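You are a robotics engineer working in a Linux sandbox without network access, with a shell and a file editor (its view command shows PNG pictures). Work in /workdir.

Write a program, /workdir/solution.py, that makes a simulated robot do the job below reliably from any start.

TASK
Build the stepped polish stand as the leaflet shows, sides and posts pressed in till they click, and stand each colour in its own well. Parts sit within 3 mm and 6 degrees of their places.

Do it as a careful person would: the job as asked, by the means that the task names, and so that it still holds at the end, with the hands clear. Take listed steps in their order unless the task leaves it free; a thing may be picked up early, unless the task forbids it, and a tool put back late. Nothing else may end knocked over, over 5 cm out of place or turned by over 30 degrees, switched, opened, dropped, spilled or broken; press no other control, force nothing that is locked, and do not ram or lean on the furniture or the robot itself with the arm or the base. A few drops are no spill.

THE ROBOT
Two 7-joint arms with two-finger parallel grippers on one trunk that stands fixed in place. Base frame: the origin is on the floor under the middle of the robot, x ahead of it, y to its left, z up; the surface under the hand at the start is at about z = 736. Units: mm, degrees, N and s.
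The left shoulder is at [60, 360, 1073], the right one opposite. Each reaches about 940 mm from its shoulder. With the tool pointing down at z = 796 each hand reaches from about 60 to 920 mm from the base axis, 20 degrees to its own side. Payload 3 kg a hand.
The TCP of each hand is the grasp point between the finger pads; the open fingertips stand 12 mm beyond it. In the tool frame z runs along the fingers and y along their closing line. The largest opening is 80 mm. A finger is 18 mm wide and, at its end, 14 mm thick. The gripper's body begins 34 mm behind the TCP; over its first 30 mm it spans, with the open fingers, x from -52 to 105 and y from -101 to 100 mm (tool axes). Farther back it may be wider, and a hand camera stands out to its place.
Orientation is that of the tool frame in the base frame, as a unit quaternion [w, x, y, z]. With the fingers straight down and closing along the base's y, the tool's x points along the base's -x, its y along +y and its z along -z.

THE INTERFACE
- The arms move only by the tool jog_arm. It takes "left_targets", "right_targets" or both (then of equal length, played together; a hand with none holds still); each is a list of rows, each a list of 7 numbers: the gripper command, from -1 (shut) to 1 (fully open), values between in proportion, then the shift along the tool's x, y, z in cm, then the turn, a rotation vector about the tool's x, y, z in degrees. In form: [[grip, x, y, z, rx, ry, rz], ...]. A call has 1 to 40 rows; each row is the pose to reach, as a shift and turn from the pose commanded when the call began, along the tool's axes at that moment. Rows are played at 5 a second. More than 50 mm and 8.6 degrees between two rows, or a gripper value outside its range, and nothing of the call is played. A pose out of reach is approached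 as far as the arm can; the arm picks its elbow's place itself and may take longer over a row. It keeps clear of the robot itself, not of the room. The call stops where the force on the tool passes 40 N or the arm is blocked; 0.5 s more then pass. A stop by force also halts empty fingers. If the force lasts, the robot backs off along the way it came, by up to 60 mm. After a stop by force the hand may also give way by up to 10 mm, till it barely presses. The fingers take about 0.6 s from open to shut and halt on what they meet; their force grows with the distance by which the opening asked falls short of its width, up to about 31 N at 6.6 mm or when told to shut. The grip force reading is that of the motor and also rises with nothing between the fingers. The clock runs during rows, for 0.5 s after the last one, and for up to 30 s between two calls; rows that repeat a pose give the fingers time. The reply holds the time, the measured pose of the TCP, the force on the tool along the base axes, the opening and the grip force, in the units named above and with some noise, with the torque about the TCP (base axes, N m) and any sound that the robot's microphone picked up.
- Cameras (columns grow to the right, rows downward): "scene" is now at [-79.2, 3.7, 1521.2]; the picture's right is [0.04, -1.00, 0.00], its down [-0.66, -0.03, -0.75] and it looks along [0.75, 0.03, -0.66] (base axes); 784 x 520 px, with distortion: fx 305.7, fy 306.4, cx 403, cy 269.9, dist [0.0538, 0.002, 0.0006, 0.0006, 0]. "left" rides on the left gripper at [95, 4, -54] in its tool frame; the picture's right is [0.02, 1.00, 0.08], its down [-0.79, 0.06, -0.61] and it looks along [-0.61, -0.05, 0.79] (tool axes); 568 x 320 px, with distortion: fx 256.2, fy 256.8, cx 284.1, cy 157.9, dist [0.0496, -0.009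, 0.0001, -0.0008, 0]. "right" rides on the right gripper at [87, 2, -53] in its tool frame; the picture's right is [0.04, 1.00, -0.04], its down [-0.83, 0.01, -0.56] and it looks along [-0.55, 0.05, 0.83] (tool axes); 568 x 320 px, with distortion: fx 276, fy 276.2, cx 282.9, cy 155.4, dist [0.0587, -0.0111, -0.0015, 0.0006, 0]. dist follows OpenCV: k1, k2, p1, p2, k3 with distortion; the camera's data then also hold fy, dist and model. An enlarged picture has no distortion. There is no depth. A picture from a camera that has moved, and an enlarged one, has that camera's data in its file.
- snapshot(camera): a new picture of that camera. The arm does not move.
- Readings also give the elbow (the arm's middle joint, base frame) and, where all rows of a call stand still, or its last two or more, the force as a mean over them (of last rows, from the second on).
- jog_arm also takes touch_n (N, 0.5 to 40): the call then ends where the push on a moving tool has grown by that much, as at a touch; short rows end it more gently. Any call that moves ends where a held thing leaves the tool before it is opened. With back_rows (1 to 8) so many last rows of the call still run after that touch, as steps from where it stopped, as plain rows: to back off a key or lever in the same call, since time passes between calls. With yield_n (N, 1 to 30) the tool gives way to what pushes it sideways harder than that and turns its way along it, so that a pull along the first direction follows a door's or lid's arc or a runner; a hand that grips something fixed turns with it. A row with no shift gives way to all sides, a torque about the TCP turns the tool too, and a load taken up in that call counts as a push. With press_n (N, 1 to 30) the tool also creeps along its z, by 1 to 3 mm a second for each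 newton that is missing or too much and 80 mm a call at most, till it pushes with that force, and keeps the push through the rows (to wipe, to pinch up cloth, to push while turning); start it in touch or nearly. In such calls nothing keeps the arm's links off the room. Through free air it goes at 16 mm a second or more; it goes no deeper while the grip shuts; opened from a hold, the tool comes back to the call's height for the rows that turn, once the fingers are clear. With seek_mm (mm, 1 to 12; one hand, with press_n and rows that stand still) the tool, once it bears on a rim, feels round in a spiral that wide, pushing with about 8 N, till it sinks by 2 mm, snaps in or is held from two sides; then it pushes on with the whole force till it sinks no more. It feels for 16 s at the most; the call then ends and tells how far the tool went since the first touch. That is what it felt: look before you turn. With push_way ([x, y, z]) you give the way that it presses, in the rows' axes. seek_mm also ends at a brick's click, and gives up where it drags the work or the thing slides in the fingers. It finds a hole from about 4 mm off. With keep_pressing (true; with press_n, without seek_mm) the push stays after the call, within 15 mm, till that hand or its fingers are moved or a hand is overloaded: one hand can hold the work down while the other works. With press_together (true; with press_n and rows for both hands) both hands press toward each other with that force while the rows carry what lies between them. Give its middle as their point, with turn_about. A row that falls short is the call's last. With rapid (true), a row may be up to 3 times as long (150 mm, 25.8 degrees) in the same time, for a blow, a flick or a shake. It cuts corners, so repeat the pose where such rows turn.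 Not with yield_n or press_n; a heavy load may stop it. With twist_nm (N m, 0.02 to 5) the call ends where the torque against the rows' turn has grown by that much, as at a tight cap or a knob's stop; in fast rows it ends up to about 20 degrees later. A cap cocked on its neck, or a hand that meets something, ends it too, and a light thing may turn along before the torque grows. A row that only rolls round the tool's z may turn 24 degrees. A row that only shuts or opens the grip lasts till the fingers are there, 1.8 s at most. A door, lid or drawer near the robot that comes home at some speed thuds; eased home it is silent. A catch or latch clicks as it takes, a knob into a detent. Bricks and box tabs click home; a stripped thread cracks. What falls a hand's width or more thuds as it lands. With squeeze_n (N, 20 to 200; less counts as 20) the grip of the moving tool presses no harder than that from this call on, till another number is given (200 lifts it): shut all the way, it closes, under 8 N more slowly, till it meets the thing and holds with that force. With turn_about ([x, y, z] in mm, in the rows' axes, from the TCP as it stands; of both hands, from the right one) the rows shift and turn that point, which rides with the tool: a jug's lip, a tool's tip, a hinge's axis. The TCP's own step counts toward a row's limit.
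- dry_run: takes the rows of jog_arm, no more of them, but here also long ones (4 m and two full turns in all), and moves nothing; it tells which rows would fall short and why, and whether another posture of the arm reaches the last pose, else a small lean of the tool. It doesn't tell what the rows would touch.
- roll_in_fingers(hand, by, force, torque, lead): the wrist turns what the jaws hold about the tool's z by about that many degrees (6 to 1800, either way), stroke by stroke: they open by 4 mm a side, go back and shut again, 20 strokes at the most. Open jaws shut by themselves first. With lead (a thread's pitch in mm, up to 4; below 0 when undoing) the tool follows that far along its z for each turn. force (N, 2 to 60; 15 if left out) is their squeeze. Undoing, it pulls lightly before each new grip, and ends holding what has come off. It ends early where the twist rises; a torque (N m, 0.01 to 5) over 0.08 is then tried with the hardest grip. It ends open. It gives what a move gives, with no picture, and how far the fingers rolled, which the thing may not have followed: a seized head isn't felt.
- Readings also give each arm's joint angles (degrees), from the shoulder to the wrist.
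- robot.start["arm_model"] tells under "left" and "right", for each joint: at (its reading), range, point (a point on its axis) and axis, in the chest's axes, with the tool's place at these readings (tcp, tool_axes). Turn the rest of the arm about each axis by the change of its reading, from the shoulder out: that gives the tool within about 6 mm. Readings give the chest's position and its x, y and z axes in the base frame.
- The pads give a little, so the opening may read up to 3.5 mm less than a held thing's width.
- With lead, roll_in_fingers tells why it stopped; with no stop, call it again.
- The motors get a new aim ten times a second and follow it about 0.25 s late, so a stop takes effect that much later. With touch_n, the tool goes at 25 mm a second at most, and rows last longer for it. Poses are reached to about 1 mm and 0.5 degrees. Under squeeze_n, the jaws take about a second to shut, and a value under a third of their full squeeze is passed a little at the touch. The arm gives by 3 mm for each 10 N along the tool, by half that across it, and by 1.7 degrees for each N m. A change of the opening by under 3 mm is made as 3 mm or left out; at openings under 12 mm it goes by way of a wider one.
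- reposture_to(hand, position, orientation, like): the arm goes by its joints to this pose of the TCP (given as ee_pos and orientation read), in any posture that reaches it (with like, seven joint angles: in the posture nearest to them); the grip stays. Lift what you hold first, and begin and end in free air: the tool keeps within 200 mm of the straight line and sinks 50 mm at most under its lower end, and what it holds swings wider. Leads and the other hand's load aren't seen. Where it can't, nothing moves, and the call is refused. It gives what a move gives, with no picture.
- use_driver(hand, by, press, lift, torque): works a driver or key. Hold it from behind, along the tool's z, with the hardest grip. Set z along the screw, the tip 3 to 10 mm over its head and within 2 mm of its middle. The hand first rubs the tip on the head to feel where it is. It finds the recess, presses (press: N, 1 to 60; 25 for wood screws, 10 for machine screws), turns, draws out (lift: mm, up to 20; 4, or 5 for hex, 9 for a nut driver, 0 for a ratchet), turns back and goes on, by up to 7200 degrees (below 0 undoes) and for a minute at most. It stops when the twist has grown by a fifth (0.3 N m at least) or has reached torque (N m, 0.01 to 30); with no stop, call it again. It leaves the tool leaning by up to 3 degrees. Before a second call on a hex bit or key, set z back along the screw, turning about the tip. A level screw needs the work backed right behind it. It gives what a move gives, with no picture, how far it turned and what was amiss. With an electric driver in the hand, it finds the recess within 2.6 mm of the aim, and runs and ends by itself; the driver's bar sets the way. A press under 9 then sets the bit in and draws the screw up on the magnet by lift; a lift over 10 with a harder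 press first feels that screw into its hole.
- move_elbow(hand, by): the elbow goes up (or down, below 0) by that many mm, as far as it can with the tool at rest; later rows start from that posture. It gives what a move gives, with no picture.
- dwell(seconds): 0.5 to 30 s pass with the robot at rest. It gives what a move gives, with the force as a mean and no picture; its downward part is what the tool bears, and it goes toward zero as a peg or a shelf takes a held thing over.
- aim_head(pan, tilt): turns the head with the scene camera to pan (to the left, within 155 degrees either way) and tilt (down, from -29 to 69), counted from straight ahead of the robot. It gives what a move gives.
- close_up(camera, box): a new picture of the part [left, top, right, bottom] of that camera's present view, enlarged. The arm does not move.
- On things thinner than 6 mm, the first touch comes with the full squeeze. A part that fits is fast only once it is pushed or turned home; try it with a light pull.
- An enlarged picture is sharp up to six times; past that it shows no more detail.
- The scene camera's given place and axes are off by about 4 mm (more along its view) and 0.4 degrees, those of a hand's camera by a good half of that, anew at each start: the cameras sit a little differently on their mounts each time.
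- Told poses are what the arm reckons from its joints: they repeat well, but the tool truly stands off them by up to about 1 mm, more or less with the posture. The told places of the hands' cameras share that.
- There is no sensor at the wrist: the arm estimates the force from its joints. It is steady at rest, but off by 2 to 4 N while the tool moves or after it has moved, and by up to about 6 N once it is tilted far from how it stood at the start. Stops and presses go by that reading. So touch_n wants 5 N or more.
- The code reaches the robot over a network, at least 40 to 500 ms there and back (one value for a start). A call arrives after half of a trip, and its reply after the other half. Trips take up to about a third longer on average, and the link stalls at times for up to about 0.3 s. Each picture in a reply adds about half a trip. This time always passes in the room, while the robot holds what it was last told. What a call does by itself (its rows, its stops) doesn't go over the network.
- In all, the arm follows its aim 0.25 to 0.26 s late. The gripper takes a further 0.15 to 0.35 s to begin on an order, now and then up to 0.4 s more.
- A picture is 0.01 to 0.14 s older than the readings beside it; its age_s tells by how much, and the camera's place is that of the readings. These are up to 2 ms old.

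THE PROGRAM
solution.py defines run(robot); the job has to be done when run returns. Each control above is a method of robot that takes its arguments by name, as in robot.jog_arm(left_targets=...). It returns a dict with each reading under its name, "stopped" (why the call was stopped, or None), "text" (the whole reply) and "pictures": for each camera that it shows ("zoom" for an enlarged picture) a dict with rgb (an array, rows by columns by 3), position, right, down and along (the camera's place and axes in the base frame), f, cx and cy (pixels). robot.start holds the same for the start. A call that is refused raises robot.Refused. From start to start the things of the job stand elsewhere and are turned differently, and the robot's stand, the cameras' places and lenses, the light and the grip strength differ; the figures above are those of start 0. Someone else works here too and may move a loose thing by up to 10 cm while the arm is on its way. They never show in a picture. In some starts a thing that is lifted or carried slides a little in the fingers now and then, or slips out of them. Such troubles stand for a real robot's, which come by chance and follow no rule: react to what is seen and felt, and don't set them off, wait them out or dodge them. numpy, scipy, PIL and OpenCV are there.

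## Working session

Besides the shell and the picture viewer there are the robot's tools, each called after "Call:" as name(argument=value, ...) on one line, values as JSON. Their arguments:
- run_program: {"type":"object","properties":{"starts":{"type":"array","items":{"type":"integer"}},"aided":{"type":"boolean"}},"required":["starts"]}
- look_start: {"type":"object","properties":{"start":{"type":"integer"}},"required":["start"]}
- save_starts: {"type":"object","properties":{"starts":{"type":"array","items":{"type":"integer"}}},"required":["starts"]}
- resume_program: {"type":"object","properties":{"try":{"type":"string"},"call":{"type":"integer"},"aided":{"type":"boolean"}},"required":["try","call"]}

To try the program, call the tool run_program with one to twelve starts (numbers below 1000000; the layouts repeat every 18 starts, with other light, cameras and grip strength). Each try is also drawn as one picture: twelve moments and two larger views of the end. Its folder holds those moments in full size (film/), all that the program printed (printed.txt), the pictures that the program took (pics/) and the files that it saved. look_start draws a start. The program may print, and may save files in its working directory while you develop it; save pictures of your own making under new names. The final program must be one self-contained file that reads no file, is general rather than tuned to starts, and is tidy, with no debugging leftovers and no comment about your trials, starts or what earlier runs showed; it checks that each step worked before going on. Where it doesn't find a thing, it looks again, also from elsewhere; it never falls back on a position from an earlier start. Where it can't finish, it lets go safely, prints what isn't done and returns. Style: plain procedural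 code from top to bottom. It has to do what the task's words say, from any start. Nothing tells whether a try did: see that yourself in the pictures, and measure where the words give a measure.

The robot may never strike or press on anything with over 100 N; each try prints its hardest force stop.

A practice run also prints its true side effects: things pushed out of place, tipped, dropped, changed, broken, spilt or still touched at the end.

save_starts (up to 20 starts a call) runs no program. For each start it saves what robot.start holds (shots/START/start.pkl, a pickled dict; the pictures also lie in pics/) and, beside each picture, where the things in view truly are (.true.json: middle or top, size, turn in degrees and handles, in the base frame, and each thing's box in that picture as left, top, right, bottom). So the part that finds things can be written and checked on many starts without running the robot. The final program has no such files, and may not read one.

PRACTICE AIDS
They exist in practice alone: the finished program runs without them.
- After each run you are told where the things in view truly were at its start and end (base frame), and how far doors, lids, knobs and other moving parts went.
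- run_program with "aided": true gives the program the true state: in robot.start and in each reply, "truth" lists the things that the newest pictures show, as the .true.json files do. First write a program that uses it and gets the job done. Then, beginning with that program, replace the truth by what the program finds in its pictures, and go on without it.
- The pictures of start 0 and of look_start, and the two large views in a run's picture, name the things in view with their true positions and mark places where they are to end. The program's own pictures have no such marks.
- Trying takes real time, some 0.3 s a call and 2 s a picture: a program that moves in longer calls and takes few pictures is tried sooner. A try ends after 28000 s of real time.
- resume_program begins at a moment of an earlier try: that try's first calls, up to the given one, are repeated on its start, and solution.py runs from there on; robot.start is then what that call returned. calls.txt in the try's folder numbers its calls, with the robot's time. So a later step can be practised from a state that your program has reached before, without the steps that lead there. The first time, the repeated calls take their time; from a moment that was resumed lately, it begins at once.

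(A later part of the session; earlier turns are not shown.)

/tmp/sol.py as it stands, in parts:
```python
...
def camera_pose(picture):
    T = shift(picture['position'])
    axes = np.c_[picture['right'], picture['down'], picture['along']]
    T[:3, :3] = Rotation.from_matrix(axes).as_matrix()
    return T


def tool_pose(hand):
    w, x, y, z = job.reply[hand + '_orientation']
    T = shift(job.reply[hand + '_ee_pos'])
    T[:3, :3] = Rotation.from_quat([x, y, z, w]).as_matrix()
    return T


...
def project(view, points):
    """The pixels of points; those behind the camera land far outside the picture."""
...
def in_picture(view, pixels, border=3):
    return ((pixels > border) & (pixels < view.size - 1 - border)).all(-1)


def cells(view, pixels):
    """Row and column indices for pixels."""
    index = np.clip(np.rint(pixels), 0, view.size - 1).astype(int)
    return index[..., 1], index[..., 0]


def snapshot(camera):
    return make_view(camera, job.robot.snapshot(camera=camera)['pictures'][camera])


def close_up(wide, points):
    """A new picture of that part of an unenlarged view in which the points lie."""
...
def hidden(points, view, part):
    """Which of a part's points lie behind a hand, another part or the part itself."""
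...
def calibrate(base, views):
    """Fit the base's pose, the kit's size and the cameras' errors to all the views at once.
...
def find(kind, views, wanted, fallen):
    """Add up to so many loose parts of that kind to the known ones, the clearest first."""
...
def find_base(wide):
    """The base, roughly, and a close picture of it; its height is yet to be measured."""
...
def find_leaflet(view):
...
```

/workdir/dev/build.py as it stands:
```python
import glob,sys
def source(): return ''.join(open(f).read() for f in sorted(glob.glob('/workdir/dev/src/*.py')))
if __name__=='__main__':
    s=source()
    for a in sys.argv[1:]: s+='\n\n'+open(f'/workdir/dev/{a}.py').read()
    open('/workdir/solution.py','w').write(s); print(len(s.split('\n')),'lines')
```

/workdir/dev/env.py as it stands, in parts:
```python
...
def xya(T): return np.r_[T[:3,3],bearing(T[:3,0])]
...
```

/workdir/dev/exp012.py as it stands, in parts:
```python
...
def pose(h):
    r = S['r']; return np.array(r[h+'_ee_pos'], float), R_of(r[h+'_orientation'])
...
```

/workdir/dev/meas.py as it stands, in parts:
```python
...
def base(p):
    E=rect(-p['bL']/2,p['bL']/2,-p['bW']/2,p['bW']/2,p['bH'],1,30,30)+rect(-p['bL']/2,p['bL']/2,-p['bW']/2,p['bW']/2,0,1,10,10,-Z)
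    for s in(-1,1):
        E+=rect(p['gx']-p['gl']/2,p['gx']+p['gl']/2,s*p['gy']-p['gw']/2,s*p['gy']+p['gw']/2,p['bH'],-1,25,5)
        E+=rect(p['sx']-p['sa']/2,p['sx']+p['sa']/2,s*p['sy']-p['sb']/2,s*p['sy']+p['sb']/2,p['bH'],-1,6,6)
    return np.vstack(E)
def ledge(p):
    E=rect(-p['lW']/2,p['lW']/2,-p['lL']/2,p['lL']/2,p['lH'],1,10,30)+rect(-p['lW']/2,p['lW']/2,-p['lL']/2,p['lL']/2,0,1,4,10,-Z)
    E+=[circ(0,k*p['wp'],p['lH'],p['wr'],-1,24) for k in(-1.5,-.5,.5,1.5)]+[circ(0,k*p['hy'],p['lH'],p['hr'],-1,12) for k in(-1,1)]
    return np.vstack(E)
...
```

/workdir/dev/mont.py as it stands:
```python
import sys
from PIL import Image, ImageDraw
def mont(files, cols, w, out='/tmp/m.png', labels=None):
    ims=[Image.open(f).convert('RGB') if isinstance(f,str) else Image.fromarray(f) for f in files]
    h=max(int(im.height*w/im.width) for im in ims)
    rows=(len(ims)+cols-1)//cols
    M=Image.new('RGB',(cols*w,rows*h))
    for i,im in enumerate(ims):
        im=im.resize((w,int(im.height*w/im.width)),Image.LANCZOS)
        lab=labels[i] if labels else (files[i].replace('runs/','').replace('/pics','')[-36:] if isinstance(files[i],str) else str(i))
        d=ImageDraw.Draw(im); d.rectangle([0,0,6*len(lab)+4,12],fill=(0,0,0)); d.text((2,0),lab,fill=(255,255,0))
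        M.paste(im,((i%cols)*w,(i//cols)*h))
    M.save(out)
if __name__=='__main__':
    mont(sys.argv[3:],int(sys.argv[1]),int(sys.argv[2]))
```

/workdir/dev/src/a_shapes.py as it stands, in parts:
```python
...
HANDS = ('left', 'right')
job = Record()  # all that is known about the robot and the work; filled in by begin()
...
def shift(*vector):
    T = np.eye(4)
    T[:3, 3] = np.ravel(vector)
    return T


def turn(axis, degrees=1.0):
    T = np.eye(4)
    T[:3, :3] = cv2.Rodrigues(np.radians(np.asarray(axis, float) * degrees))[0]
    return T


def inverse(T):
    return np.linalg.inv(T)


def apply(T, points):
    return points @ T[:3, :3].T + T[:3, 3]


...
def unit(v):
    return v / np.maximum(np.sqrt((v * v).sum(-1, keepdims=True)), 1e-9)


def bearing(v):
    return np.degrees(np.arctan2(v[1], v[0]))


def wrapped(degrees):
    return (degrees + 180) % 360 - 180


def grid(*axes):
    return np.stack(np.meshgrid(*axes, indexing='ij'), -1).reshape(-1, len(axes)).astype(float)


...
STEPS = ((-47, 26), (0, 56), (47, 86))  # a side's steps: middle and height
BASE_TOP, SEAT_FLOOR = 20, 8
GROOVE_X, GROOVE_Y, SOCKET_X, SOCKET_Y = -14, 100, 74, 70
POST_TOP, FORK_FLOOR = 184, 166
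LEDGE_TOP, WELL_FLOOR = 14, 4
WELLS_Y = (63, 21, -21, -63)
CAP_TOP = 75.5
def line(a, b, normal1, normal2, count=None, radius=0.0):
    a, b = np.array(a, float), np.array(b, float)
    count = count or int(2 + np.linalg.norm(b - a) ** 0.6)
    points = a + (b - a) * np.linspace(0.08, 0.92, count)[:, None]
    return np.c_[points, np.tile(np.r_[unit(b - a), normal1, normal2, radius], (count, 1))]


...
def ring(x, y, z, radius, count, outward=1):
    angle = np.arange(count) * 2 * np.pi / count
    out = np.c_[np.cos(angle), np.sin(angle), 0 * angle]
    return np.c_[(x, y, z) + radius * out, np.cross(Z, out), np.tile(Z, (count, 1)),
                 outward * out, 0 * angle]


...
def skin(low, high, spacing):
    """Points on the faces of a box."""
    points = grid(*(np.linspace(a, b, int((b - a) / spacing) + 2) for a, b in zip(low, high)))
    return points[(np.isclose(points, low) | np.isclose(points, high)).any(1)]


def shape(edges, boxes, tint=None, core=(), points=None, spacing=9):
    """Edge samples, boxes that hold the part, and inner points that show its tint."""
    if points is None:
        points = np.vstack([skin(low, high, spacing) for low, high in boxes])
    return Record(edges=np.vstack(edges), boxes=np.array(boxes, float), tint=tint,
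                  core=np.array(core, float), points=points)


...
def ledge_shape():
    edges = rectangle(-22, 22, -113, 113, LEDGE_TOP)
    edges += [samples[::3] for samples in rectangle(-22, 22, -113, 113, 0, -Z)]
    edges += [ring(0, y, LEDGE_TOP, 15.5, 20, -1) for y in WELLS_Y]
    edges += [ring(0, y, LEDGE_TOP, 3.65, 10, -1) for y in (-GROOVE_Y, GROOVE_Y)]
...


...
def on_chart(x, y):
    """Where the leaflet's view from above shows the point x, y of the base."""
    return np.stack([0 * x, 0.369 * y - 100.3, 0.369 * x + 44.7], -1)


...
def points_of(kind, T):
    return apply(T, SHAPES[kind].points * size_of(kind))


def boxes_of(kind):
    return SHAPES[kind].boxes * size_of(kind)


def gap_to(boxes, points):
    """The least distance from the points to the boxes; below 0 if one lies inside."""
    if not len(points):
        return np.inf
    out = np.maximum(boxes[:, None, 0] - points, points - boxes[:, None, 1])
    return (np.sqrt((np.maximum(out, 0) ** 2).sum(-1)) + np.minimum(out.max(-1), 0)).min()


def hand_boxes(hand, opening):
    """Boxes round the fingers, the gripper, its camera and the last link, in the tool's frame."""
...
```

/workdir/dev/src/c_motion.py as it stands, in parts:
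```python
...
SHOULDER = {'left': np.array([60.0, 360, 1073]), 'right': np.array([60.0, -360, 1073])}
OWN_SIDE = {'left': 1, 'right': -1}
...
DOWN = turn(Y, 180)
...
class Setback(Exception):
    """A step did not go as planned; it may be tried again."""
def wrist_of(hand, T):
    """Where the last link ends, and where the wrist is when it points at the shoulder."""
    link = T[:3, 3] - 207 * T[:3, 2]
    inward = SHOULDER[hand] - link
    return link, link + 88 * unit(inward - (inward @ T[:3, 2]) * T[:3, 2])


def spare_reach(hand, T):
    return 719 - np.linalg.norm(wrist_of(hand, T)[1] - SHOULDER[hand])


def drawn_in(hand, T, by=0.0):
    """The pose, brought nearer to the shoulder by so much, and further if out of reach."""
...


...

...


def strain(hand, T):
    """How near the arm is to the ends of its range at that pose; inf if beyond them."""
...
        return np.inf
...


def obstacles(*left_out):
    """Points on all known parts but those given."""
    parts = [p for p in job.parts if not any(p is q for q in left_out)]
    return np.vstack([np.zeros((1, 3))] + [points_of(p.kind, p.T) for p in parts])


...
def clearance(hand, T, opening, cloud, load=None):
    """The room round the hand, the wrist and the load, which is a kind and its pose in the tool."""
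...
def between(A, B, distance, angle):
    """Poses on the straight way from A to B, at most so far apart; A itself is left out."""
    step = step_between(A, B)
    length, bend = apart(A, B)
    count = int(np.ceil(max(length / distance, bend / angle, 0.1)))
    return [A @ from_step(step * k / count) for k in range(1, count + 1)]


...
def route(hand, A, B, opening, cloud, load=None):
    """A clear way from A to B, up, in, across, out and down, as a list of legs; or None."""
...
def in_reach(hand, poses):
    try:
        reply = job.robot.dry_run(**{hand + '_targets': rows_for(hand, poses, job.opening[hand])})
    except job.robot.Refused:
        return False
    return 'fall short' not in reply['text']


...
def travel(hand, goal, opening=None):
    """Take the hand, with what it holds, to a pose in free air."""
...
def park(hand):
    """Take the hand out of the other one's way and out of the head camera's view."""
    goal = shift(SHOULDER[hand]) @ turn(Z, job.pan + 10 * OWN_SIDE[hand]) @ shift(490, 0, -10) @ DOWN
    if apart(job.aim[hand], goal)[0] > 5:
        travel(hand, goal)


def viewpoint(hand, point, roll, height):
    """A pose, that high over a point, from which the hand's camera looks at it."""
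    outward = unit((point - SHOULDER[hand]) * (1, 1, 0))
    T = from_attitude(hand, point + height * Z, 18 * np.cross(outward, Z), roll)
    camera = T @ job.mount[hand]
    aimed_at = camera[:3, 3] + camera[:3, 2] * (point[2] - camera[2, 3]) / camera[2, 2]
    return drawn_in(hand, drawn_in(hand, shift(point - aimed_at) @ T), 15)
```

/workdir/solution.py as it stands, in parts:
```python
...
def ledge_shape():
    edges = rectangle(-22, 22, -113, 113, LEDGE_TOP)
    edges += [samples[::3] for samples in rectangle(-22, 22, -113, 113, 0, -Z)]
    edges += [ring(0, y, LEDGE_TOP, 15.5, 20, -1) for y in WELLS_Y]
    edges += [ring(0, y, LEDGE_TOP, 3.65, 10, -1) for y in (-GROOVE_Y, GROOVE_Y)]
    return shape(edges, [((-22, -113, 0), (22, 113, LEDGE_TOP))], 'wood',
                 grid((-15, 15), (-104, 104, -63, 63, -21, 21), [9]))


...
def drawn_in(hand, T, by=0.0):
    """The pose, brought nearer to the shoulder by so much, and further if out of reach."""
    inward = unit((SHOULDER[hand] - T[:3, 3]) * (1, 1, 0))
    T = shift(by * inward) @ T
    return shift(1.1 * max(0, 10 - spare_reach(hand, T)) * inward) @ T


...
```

```bash
cd /workdir/dev
python3 - <<'E'
s=open('src/a_shapes.py').read()
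s=s.replace("""    return shape(edges, [((-22, -113, 0), (22, 113, LEDGE_TOP))], 'wood',
                 grid((-15, 15), (-104, 104, -63, 63, -21, 21), [9]))
""","""    box = (-22, -113, 0), (22, 113, LEDGE_TOP)
    points = np.vstack([skin(*box, 9)] + [ring(0, y, LEDGE_TOP, 15.5, 20)[:, :3] for y in WELLS_Y])
    for y in WELLS_Y:
        points = points[np.hypot(points[:, 0], points[:, 1] - y) > 15.4]
    return shape(edges, [box], 'wood', grid((-15, 15), (-104, 104, -63, 63, -21, 21), [9]), points)
""")
open('src/a_shapes.py','w').write(s)
s=open('src/c_motion.py').read()
s=s.replace('''def obstacles(''','''def last_joint(hand, T):
    """How far the last joint stands from the middle of its range, with the elbow up."""
    reach = wrist_of(hand, T)[1] - SHOULDER[hand]
    length = np.linalg.norm(reach)
    droop = np.degrees(np.arccos(min(1, (length ** 2 + 393 ** 2 - 327 ** 2) / (786 * length)))) + 12
    droop *= min(1, 1.2 - max(0, reach @ T[:3, 2] / length))
    forearm = apply(turn(unit(np.cross(Z, reach)), droop), reach)
    return wrapped(bearing(-forearm @ T[:3, :3]) + 45 * OWN_SIDE[hand])


def strain(hand, T):
    """How near the arm is to the ends of its range at that pose; inf if beyond them."""
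    spare = spare_reach(hand, T)
    if spare < 3:
        return np.inf
    roll = abs(last_joint(hand, T))
    return 3 * np.exp(-spare / 20) + (max(0, roll - 110) / 30) ** 2 if roll < 158 else np.inf


def obstacles(''')
s=s.replace("""    inward = unit((SHOULDER[hand] - T[:3, 3]) * (1, 1, 0))
    T = shift(by * inward) @ T
    return shift(1.1 * max(0, 10 - spare_reach(hand, T)) * inward) @ T
""","""    inward = (SHOULDER[hand] - T[:3, 3]) * (1, 1, 0)
    T = shift(np.clip(np.linalg.norm(inward) - 430, 0, by) * unit(inward)) @ T
    return shift(1.1 * max(0, 3 - spare_reach(hand, T)) * unit(inward)) @ T
""")
open('src/c_motion.py','w').write(s)
E
cat > src/e_plan.py <<'E'


# ---------------------------------------------------------------- planning a transfer

DEPTH = {'side': 12, 'post': 12, 'sign': 18, 'ledge': 12, 'bottle': 10}  # from rim to seat
SYMMETRY = {'side': 1, 'post': 2, 'sign': 1, 'ledge': 2, 'bottle': 24}
GIVE = {'side': (X, 2.5), 'post': (Z, 4), 'sign': (Y, 4)}  # half a part's play in its holder
LIFT = 26  # takes a part out of its holder


def grasp_choices(kind, tilt):
    """Where the fingers can close on a part, with the tool so much tilted about their line.

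    Each is the TCP's place, the tool's yaw, the width held, the room that the open fingers
    need beside it, how poor a hold it is, and whether the part can be seated that way.
    """
    s, (sin, cos) = job.scale, (np.sin(np.radians(tilt)), np.cos(np.radians(tilt)))
    tips = 12 * cos + 9 * abs(sin)  # how far the fingers reach below the TCP
    if kind == 'side':
        return ([((0, 0, z * s), yaw, 9 * s, 8, cost, abs(tilt) <= 35)
                 for z, cost in ((47, 0), (52, 0.5)) for yaw in (0, 180)]
                + [((47 * s, 0, 79 * s), yaw, 47 * s, 6, 0.5, False) for yaw in (90, 270)])
    if kind == 'post':
        return [((0, 0, z * s), yaw, 16 * s, 12, 0, abs(tilt) <= 40)
                for z in (158, 135) for yaw in (0, 90)]
    if kind == 'sign':
        return [((0, y * s, 46 * s), yaw, 5 * s, 20, abs(y) / 50, abs(tilt) <= 40)
                for y in range(-90, 91, 30) for yaw in (90, 270)]
    if kind == 'bottle':
        return [((0, 0, 66 * s), 0, 17.3 * s, 6, 0, True)]
    across = [((0, y * s, tips + 1.5), 90, 44 * s, 8, abs(y) / 40, True)
              for y in (0, -30, 30, -60, 60, -102, 102)]
    web = 42 * s - 2 * np.sqrt((15.5 * s) ** 2 - 81)  # with a finger in each of two wells
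    return across + [((8 * sin, 0, WELL_FLOOR * s + tips + 0.7), 0, web, 9, 1 + abs(tilt) / 15, True)
                     ] * (abs(tilt) <= 20)


def grasps_of(kind):
    """All the grasps that leave room between the part and the hand's body."""
    own, found = points_of(kind, np.eye(4)), []
    for hand, tilt in itertools.product(HANDS, range(-60, 61, 10 if kind == 'bottle' else 5)):
        for point, yaw, width, margin, cost, seats in grasp_choices(kind, tilt):
            T = shift(point) @ turn(Z, yaw) @ turn(Y, 180 + tilt)
            foot = inverse(T @ job.mount[hand])[:3, 3]
            seats = seats and (kind != 'post' or abs(foot[1] / foot[2]) < 0.48)
            if gap_to(hand_boxes(hand, width)[6:], apply(inverse(T), own)) > 3:
                found.append(Record(hand=hand, T=T, width=width, opening=width + margin,
                                    cost=cost + (tilt / 45) ** 2, seats=seats))
    return found


def holds_at(kind, T, cloud, choices, taking=False):
    """For each of the chosen grasps, the two easiest ways to hold a part at that pose.

    A way is a spin of the part: one that leaves it as it is or, when it is taken, one that the
    closing fingers may give it.
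    """
    spins = [(turn(Z, 360 * k / SYMMETRY[kind]), 0) for k in range(SYMMETRY[kind])]
    if taking and kind in GIVE:
        axis, play = GIVE[kind]
        spins = [(spin @ turn(axis, k * play), 1.2 * abs(k)) for spin, _ in spins for k in range(-2, 3)]
    table = {}
    for index in choices:
        grasp, ways = job.grasps[kind][index], []
        for spin, cost in spins:
            cost += grasp.cost / 2 + strain(grasp.hand, T @ spin @ grasp.T)
            room = cost < np.inf and clearance(grasp.hand, T @ spin @ grasp.T, grasp.opening, cloud)
            if room > 1:
                ways.append(Record(cost=cost + 5 / room, spin=spin,
                                   opening=grasp.opening + np.clip(room - 3, 0, 3)))
        if ways:
            table[index] = sorted(ways, key=lambda way: way.cost)[:2]
    return table


def ways_to_take(part, cloud):
    return holds_at(part.kind, part.T, cloud, range(len(job.grasps[part.kind])), True)


def ways_to_seat(slot, cloud):
    choices = [index for index, grasp in enumerate(job.grasps[slot.kind]) if grasp.seats]
    return holds_at(slot.kind, seat_of(slot), cloud, choices)


def transfers(part, takes, target, puts, slot=None, extra=0.0):
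    """The transfers of a part whose grasp suits both ends."""
    return [Record(part=part, grasp=job.grasps[part.kind][index], take=take, put=put, slot=slot,
                   target=target, cost=take.cost + put.cost + extra)
            for index in takes if index in puts for take in takes[index] for put in puts[index]]


def resting_places(kind, cloud):
    """Free, level places near the robot: in front of the base, or on it."""
    boxes, places = boxes_of(kind), []
    yaws = range(0, 360 // SYMMETRY[kind], 30)
    for x, y, yaw in itertools.product((-148, -122, -62, -20), (-50, 0, 50), yaws):
        T = shift(job.scale * np.array([x, y, BASE_TOP if x > -92 else 0])) @ turn(Z, yaw)
        xs, ys, _ = points_of(kind, T).T / job.scale
        level = max(-xs.min(), abs(ys).max()) < 88 and xs.max() < 60 if x > -92 else xs.min() > -160
        above = cloud[cloud[:, 2] > (job.base.T @ T)[2, 3] + 2]
        if level and gap_to(boxes, apply(inverse(job.base.T @ T), above)) > 7:
            places.append(job.base.T @ T)
    return places


def detours(part, slot, later):
    """Transfers of a part to a place from which it can be seated among the later obstacles."""
    cloud, found = obstacles(part), []
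    takes, seats = ways_to_take(part, cloud), ways_to_seat(slot, later)
    for T in resting_places(part.kind, later) if takes and seats else ():
        onward = transfers(part, holds_at(part.kind, T, later, easiest(seats)), None, seats)
        if onward:
            puts = holds_at(part.kind, T, cloud, easiest(takes))
            found += transfers(part, takes, T, puts, extra=min(plan.cost for plan in onward))
    return found


def easiest(table):
    return sorted(table, key=lambda index: table[index][0].cost)[:10]


def standoff(hand, T, opening, cloud, own):
    """The shift that takes the open hand from a grasp straight out into the clear; or None."""
    both, back, best = np.vstack([cloud, own]), -T[:3, 2], (0.5, None)
    for way in (back, unit(back + Z), Z, unit(back * (1, 1, 0.4))):
        way = unit(way - (way @ T[:3, 1]) * T[:3, 1])
        for distance in (40, 55, 75):
            out = shift(distance * way) @ T
            if spare_reach(hand, out) > 3 and clearance(hand, out, opening, own) > 12:
                rooms = [clearance(hand, P, opening, both) for P in between(T, out, 5, 5)]
                merit = min(rooms) * (1 + min(rooms[-1], 12) / 12)
                if merit > 1.15 * best[0]:
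                    best = merit, shift(distance * way)
                break
    return best[1]


def hover_over(kind, target):
    """The shift from a part's place to where it is held while both are looked at."""
    return shift((DEPTH[kind] + 10) * Z - (5 if kind == 'ledge' else 0) * target[:3, 0])


def workable(plan):
    """Complete a transfer with its ways in and out; False if the hand can't go all the way."""
    part, grasp, hand = plan.part, plan.grasp, plan.grasp.hand
    cloud, load = obstacles(part), (part.kind, inverse(grasp.T))
    first, last = part.T @ plan.take.spin @ grasp.T, plan.target @ plan.put.spin @ grasp.T
    lifted, hover = shift(LIFT * Z) @ first, hover_over(part.kind, plan.target) @ last
    if any(spare_reach(hand, T) < 2 or clearance(hand, T, grasp.width, cloud) < 0.5
           for T in between(first, lifted, 9, 5) + between(last, hover, 8, 5)):
        return False
    plan.way_in = standoff(hand, first, plan.take.opening, cloud, points_of(part.kind, part.T))
    plan.way_out = standoff(hand, last, plan.put.opening, cloud, points_of(part.kind, plan.target))
    if plan.way_in is None or plan.way_out is None:
        return False
    carry = route(hand, lifted, hover, grasp.width, cloud, load)
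    come = carry and route(hand, job.aim[hand], plan.way_in @ first, plan.take.opening, obstacles())
    if not come:
        return False
    park(OTHER[hand])
    return in_reach(hand, sum(come, []) + [first, lifted] + sum(carry, []) + [last, plan.way_out @ last])


def choose(plans):
    plans = sorted(plans, key=lambda plan: plan.cost)
    return next((plan for plan in plans[:20] + plans[20:200:6] if workable(plan)), None)
E
sed -i "s/^OWN_SIDE = .*/&\nOTHER = {'left': 'right', 'right': 'left'}/" src/c_motion.py
cat > src/d_survey.py <<'E'


# ---------------------------------------------------------------- the stand and its places

KIT = {'ledge': 3, 'sign': 1, 'bottle': 12, 'side': 2, 'post': 2}


def leaflet_steps():
    """The places to fill, as one list for each step of the leaflet."""
    def slot(name, kind, *offset, on=None):
        return Record(name=name, kind=kind, offset=np.array(offset, float), on=on, part=None,
                      colour=None)

    ends, tiers = (('left', 1), ('right', -1)), ('bottom', 'middle', 'top')
    sides = [slot(end + ' side', 'side', GROOVE_X, s * GROOVE_Y, SEAT_FLOOR) for end, s in ends]
    posts = [slot(end + ' post', 'post', SOCKET_X, s * SOCKET_Y, SEAT_FLOOR) for end, s in ends]
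    sign = [slot('sign', 'sign', SOCKET_X, 0, SEAT_FLOOR + FORK_FLOOR)]
    ledges = [slot(tier + ' ledge', 'ledge', GROOVE_X + x, 0, SEAT_FLOOR + z)
              for tier, (x, z) in zip(tiers, STEPS)]
    rows = [[slot('bottle %d of the %s' % (k + 1, ledge.name), 'bottle', 0, y, WELL_FLOOR, on=ledge)
             for k, y in enumerate(WELLS_Y)] for ledge in ledges[::-1]]
    return [sides, posts, sign, ledges] + rows


def seat_of(slot):
    return (slot.on.part if slot.on else job.base).T @ shift(slot.offset * job.scale)


def stand():
    return [job.base] + [part for part in job.parts if part.placed]


def loose(kinds=KIT):
    return [part for part in job.parts if part.kind in kinds and not part.placed]


def forget(part):
    job.parts = [other for other in job.parts if other is not part]
    for slot in job.slots:
        if slot.part is part:
            slot.part = None


def on_mat(x, y, z=0.0):
    return apply(job.mat, np.array([x, y, z]))


# ---------------------------------------------------------------- getting to know the work

def look_at(hand, point, roll, height):
    park(OTHER[hand])
    travel(hand, viewpoint(hand, point, -roll * OWN_SIDE[hand], height), 80)
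    return snapshot(hand)


def get_bearings():
    """Find the base and the leaflet, and calibrate the three cameras on the base."""
    for hand in HANDS:
        park(hand)
    job.parts, job.wide = [], snapshot('scene')
    job.base, view = find_base(job.wide)
    if job.base is None:
        raise Setback('the base was not found')
    job.parts, job.mat = [job.base], job.base.T
    look_at_leaflet()
    views = [look_at(hand, on_mat(0, 0), roll, 240) for hand in HANDS for roll in (115, -75)]
    if calibrate(job.base, [view] + views) < 0.7:
        raise Setback('the pictures of the base do not agree')
    job.mat = job.base.T
    job.grasps = {kind: grasps_of(kind) for kind in KIT}


def colour_of(part, points, views):
    """The colour that the head's camera sees at points of a part; None if they are hidden."""
    for view in views:
        pixels = project(view, points)
        seen = in_picture(view, pixels) & ~hidden(points, view, part)
        if view.camera == 'scene' and seen.mean() > 0.6:
            return np.median(view.image[cells(view, pixels[seen])], 0)
    return None


def disc(radius):
    return np.vstack([ring(0, 0, 0, share * radius, 10)[:, :3] for share in (0.3, 0.65, 1)])


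def look_at_leaflet():
    """Find the leaflet, and note the colour that its view from above shows in each well."""
    view = close_up(job.wide, np.array([on_mat(130, -370), on_mat(130, 370), on_mat(420, 0, 280)]))
    job.parts = [part for part in job.parts if part.kind != 'leaflet']
    leaflet = find_leaflet(view)
    if leaflet is None:
        raise Setback('the leaflet was not found')
    job.parts.append(leaflet)
    for slot in job.slots:
        if slot.on and slot.colour is None and loose():
            x, y, _ = (slot.on.offset + slot.offset + disc(5)).T
            slot.colour = colour_of(leaflet, apply(leaflet.T, on_chart(x, y)), [view])


def look_from_head():
    """Close pictures of the mat's right, middle and left, with the hands out of the way."""
    for hand in HANDS:
        park(hand)
    return [close_up(job.wide, apply(job.mat, grid((-190, 150), (y - 170, y + 170), (0, 150))))
            for y in (-270, 0, 270)]


def survey():
    views = look_from_head()
    views += [look_at(hand, on_mat(0, 270 * OWN_SIDE[hand]), 30, 260) for hand in HANDS]
    for kind, count in KIT.items():
        find(kind, views, count - sum(p.kind == kind for p in job.parts), False)
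    for bottle in loose(['bottle']):
        bottle.colour = colour_of(bottle, apply(bottle.T, (disc(6) + CAP_TOP * Z) * job.scale), views)
    park('right')
    look_at_leaflet()
    job.floor = job.base.T[2, 3] - 3


def shades(things):
    """Tinge and lightness of the things' colours, each against that of all; nan if not seen."""
    logs = np.log([[np.nan] * 3 if thing.colour is None else thing.colour + 12 for thing in things])
    logs -= np.nanmean(logs, 0)
    light = logs.mean(1, keepdims=True)
    return np.c_[(logs - light) / np.nanstd(logs - light), light / np.nanstd(light)]


def parts_for(slot):
    """The loose parts that belong in a place."""
    if slot.kind != 'bottle':
        return loose([slot.kind])
    wells, bottles = ([x for x in things if x.kind == 'bottle'] for things in (job.slots, job.parts))
    unlike = np.nan_to_num(((shades(wells)[:, None] - shades(bottles)) ** 2).sum(-1))
    return [bottles[b] for w, b in zip(*linear_sum_assignment(unlike))
            if wells[w] is slot and not bottles[b].placed]


def begin(robot):
    vars(job).clear()
    job.robot, job.reply, job.pan = robot, robot.start, robot.start['head pan, tilt'][0]
    job.correction = {camera: np.eye(4) for camera in ('scene',) + HANDS}
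    job.aim = {hand: tool_pose(hand) for hand in HANDS}
    job.opening = {hand: 80.0 for hand in HANDS}
    job.mount = {hand: inverse(tool_pose(hand)) @ camera_pose(robot.start['pictures'][hand])
                 for hand in HANDS}
    job.parts, job.held, job.base, job.grasps, job.scale = [], None, None, None, 1.0
    job.steps = leaflet_steps()
    job.slots = sum(job.steps, [])
    job.floor = 940  # nothing on the table is taller; it becomes the mat once the parts are known
E
cat >> src/e_plan.py <<'E'


def direct(part, slot, cloud):
    return transfers(part, ways_to_take(part, cloud), seat_of(slot), ways_to_seat(slot, cloud), slot)


def next_transfer():
    """What to move next: a part into a place of the present step or, failing that, nearer."""
    sign = next(slot for slot in job.slots if slot.kind == 'sign')
    if len(stand()) == 1:
        for part in parts_for(sign):  # the sides and posts may bar the way to it
            later = np.vstack([obstacles(part)] + [points_of(slot.kind, seat_of(slot))
                                                   for slot in job.steps[0] + job.steps[1]])
            if not any(plan.cost < 6 for plan in direct(part, sign, later)):
                plan = choose(detours(part, sign, later))
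                if plan:
                    return plan
    step = next(step for step in job.steps if any(slot.part is None for slot in step))
    empty = [slot for slot in step if slot.part is None]
    for search, slot in itertools.product((direct, detours), empty[:1] if step is job.steps[3] else empty):
        plan = choose(sum((search(part, slot, obstacles(part)) for part in parts_for(slot)), []))
        if plan:
            return plan
    raise Setback('no way was found to fetch the ' + empty[0].name)
E
cat > t11.py <<'E'
from env import *
import env
def show(p):
    g=p.grasp; first=p.part.T@p.take.spin@g.T; last=p.target@p.put.spin@g.T
    return f"{p.part.kind[:4]}{'' if p.slot else '>'}:{g.hand[0]}{p.cost:.1f}/t{np.degrees(np.arccos(-g.T[2,2])):.0f}"+('' if p.part.kind=='bottle' else f"/w{g.width:.0f}/y{g.T[1,3]:.0f}/r{spare_reach(g.hand,first):.0f},{spare_reach(g.hand,last):.0f}")
def fake_park(h): job.aim[h]=shift(SHOULDER[h]) @ turn(Z, job.pan + 10 * OWN_SIDE[h]) @ shift(490, 0, -10) @ DOWN
env.park=fake_park; env.in_reach=lambda h,P:len(P)<=40
if __name__=='__main__':
  N=int(sys.argv[1])
  for st in sys.argv[2:]:
    vars(job).update(load(f'jobs/job{st}.pkl')); job.floor=job.base.T[2,3]-3; print('==',st,round(xya(job.base.T)[3]),end=' ')
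    job.steps=leaflet_steps(); job.slots=sum(job.steps,[]); job.grasps={k:grasps_of(k) for k in KIT}
    for h in HANDS: fake_park(h)
    rng=np.random.default_rng(int(st)); C=rng.uniform(20,200,(12,3))
    for x,c in zip(job.slots[8:],C): x.colour=c
    for x,c in zip(loose(['bottle']),rng.permutation(C)): x.colour=c
    t=time.time(); n=0
    while len(stand())<=N and n<30:
        n+=1
        try: p=next_transfer()
        except Setback as e: print('FAIL',e,end=''); break
        print(show(p),end=' '); p.part.T=p.target; job.aim[p.grasp.hand]=p.way_out@p.target@p.put.spin@p.grasp.T
        if p.slot: p.slot.part=p.part; p.part.placed=True
    print(f' {time.time()-t:.0f}s',flush=True)
E
(timeout 550 python3 t11.py 8 0 1 2 3 5 7 9 > /tmp/a.txt 2>&1 &  timeout 550 python3 t11.py 8 10 11 12 13 14 15 16 17; wait; cat /tmp/a.txt)
```

```text
== 10 13 side>:r2.6/t30/w46/y0/r30,134 side:l0.4/t5/w9/y0/r171,157 FAIL no way was found to fetch the right side 4s
== 11 14 side>:l2.1/t25/w46/y0/r42,330 side:l0.4/t5/w9/y0/r234,161 side>:l6.7/t45/w46/y0/r6,350 side:l0.9/t5/w9/y0/r234,68 post>:r1.5/t30/w16/y0/r53,169 post:l0.5/t10/w16/y0/r206,90 post>:r3.2/t45/w16/y0/r23,192 post:l0.8/t20/w16/y0/r254,57 sign:l0.8/t15/w5/y0/r78,48 ledg:l1.4/t0/w43/y0/r297,145 ledg:l1.9/t0/w17/y0/r228,108 ledg:l5.0/t20/w17/y0/r206,127  14s
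== 12 -8 sign>:l3.6/t0/w5/y0/r7,145 side:r1.9/t15/w8/y0/r126,67 side:r4.2/t10/w8/y0/r77,155 post:r1.3/t20/w15/y0/r143,35 post:r0.6/t10/w15/y0/r135,73 sign:r1.0/t20/w5/y0/r192,39 ledg:l1.6/t5/w41/y0/r192,59 ledg:l2.9/t10/w17/y0/r142,45 FAIL no way was found to fetch the top ledge 13s
== 13 -10 sign>:l5.2/t20/w5/y0/r7,136 side:r2.4/t5/w9/y0/r80,62 side>:r1.8/t0/w45/y0/r138,167 side:r0.8/t5/w9/y0/r132,161 post:r0.9/t15/w15/y0/r200,40 post:r0.5/t5/w15/y0/r90,75 sign:r1.3/t5/w5/y0/r217,33 ledg:l1.7/t10/w42/y0/r174,50 ledg:l3.3/t10/w17/y0/r141,29 ledg:l7.7/t40/w42/y98/r25,20  14s
== 14 14 side>:l1.9/t20/w45/y0/r44,349 side:l0.5/t5/w9/y0/r263,198 side>:l3.2/t40/w45/y0/r34,374 side:l1.0/t5/w9/y0/r263,102 post:r2.5/t40/w15/y0/r112,26 post>:r1.8/t35/w15/y0/r45,207 post:l0.4/t0/w15/y0/r221,98 sign:l0.6/t15/w5/y0/r135,89 ledg:l1.4/t0/w42/y0/r328,178 ledg:l1.9/t0/w17/y0/r254,143 ledg:l5.6/t40/w42/y97/r148,176  16s
== 15 5 side:r2.8/t15/w9/y0/r34,87 side>:r2.5/t25/w46/y0/r34,149 side:l0.5/t5/w9/y0/r168,122 post:r1.2/t35/w16/y0/r136,52 post>:r1.4/t20/w16/y0/r55,201 post:l0.6/t15/w16/y0/r196,68 sign:l1.7/t25/w5/y0/r61,25 ledg:l1.5/t0/w43/y0/r123,106 ledg:l2.0/t0/w17/y0/r264,70 ledg:l5.6/t40/w43/y99/r229,97  13s
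== 16 -2 sign>:l6.7/t5/w5/y0/r17,181 side:r2.3/t20/w9/y0/r74,28 side:r4.4/t10/w9/y0/r28,107 post:r2.6/t40/w16/y0/r191,22 post:r1.1/t15/w16/y0/r73,35 sign:r3.8/t35/w5/y-30/r180,13 ledg:l1.5/t5/w43/y0/r202,83 ledg:l2.4/t0/w17/y0/r131,37 ledg:l5.2/t20/w17/y0/r131,57  10s
== 17 10 side:r3.6/t15/w9/y0/r25,77 side>:r2.8/t30/w46/y0/r33,148 side:l0.4/t5/w9/y0/r221,178 post:r2.0/t35/w16/y0/r133,40 post>:r1.1/t20/w16/y0/r67,199 post:l0.4/t5/w16/y0/r223,91 sign:l0.6/t10/w5/y0/r97,57 ledg:l1.4/t0/w43/y0/r330,160 ledg:l1.9/t0/w17/y0/r248,124 ledg:l5.2/t20/w17/y0/r215,143  12s
== 0 2 side:r2.4/t25/w8/y0/r76,32 side>:r2.4/t25/w44/y0/r52,68 side:r0.8/t5/w8/y0/r115,73 post:r2.8/t40/w15/y0/r83,17 post:r1.1/t25/w15/y0/r99,49 sign:l2.7/t30/w5/y0/r34,19 ledg:l1.5/t0/w41/y0/r238,89 ledg:l2.1/t0/w17/y0/r161,54 ledg:l5.7/t40/w41/y95/r92,84  11s
== 1 -12 sign>:r9.7/t40/w5/y-87/r8,291 side:r1.7/t10/w9/y0/r117,87 side:r2.5/t5/w9/y0/r174,178 post:r0.7/t20/w15/y0/r234,66 post:r0.5/t5/w15/y0/r126,91 sign:r0.6/t10/w5/y0/r211,56 ledg:l1.9/t10/w43/y0/r182,45 ledg:l3.4/t15/w17/y0/r142,39 ledg:l7.8/t20/w17/y0/r93,13  12s
== 2 3 side:r3.4/t15/w9/y0/r69,19 side:r4.4/t5/w9/y0/r8,88 post:r4.0/t40/w15/y0/r188,25 post:r2.0/t25/w15/y0/r19,61 sign:l1.3/t25/w5/y0/r59,39 ledg:l1.5/t0/w42/y0/r273,119 ledg:l2.0/t0/w17/y0/r195,83 ledg:l5.6/t40/w42/y97/r109,111  10s
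== 3 3 side:r5.7/t5/w9/y0/r8,87 side:r6.0/t15/w9/y0/r69,17 post:r2.9/t40/w16/y0/r176,19 post:r1.1/t20/w16/y0/r72,41 sign:l2.0/t20/w5/y0/r52,20 ledg:l1.4/t0/w44/y0/r277,113 ledg:l2.0/t0/w17/y0/r209,75 ledg:l4.6/t20/w17/y0/r170,94  10s
== 5 2 side:r4.5/t15/w9/y0/r63,9 side:r5.5/t5/w9/y0/r10,82 post:r3.0/t40/w16/y0/r182,14 post:r1.1/t20/w16/y0/r81,39 sign:l1.8/t20/w5/y0/r57,24 ledg:l1.4/t0/w43/y0/r273,116 ledg:l2.0/t0/w17/y0/r208,78 ledg:l5.6/t20/w17/y0/r170,98  9s
== 7 12 side:r4.6/t15/w9/y0/r32,60 side>:l3.6/t30/w45/y0/r18,365 side:l0.5/t5/w9/y0/r262,194 post:r3.2/t25/w15/y0/r123,4 post>:r1.5/t30/w15/y0/r50,206 post:l0.4/t0/w15/y0/r220,92 sign:l0.5/t5/w5/y0/r115,68 ledg:l1.4/t0/w42/y0/r320,176 ledg:l1.9/t0/w17/y0/r254,140 ledg:l5.6/t40/w42/y98/r177,170  13s
== 9 -7 sign>:l4.7/t10/w5/y0/r7,163 side:r2.3/t15/w9/y0/r126,76 side:r2.4/t10/w9/y0/r92,163 post:r1.0/t20/w15/y0/r202,42 post:r0.6/t10/w15/y0/r106,78 sign:r0.9/t20/w5/y0/r203,43 ledg:l1.6/t5/w42/y0/r218,61 ledg:l2.9/t5/w17/y0/r163,31 ledg:l6.4/t40/w42/y98/r42,43  11s
```

```bash
cd /workdir && ls -la dev dev/src && wc -l dev/src/*
```

```text
dev:
total 116
drwxr-xr-x 4 agent agent 4096 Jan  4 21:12 .
drwxr-xr-x 7 agent agent 4096 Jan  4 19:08 ..
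-rw-r--r-- 1 agent agent  307 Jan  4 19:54 build.py
-rw-r--r-- 1 agent agent 1300 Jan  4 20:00 debug.py
-rw-r--r-- 1 agent agent 1708 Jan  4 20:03 env.py
-rw-r--r-- 1 agent agent 4352 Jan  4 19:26 exp007.py
-rw-r--r-- 1 agent agent 5564 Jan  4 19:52 exp012.py
-rw-r--r-- 1 agent agent  630 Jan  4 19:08 geo.py
drwxr-xr-x 2 agent agent 4096 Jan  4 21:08 jobs
-rw-r--r-- 1 agent agent 2132 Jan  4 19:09 lib0.py
-rw-r--r-- 1 agent agent 2851 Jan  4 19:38 lib1.py
-rw-r--r-- 1 agent agent 7754 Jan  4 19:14 meas.py
-rw-r--r-- 1 agent agent 1817 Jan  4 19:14 meas2.py
-rw-r--r-- 1 agent agent  812 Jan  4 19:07 mont.py
drwxr-xr-x 2 agent agent 4096 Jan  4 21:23 src
-rw-r--r-- 1 agent agent 1530 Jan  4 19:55 t1.py
-rw-r--r-- 1 agent agent  983 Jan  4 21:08 t10.py
-rw-r--r-- 1 agent agent 1439 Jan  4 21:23 t11.py
-rw-r--r-- 1 agent agent  690 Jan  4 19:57 t2.py
-rw-r--r-- 1 agent agent  713 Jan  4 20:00 t3.py
-rw-r--r-- 1 agent agent 1277 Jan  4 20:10 t4.py
-rw-r--r-- 1 agent agent 2004 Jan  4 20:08 t5.py
-rw-r--r-- 1 agent agent  508 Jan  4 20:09 t6.py
-rw-r--r-- 1 agent agent  719 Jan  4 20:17 t7.py
-rw-r--r-- 1 agent agent  816 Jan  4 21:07 t8.py
-rw-r--r-- 1 agent agent 1967 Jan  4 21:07 t9.py

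dev/src:
total 72
drwxr-xr-x 2 agent agent  4096 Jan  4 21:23 .
drwxr-xr-x 4 agent agent  4096 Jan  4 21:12 ..
-rw-r--r-- 1 agent agent 10847 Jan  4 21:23 a_shapes.py
-rw-r--r-- 1 agent agent 19381 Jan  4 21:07 b_vision.py
-rw-r--r-- 1 agent agent  9286 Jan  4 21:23 c_motion.py
-rw-r--r-- 1 agent agent  6064 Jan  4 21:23 d_survey.py
-rw-r--r-- 1 agent agent  9572 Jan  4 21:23 e_plan.py
  265 dev/src/a_shapes.py
  403 dev/src/b_vision.py
  208 dev/src/c_motion.py
  150 dev/src/d_survey.py
  190 dev/src/e_plan.py
 1216 total
```

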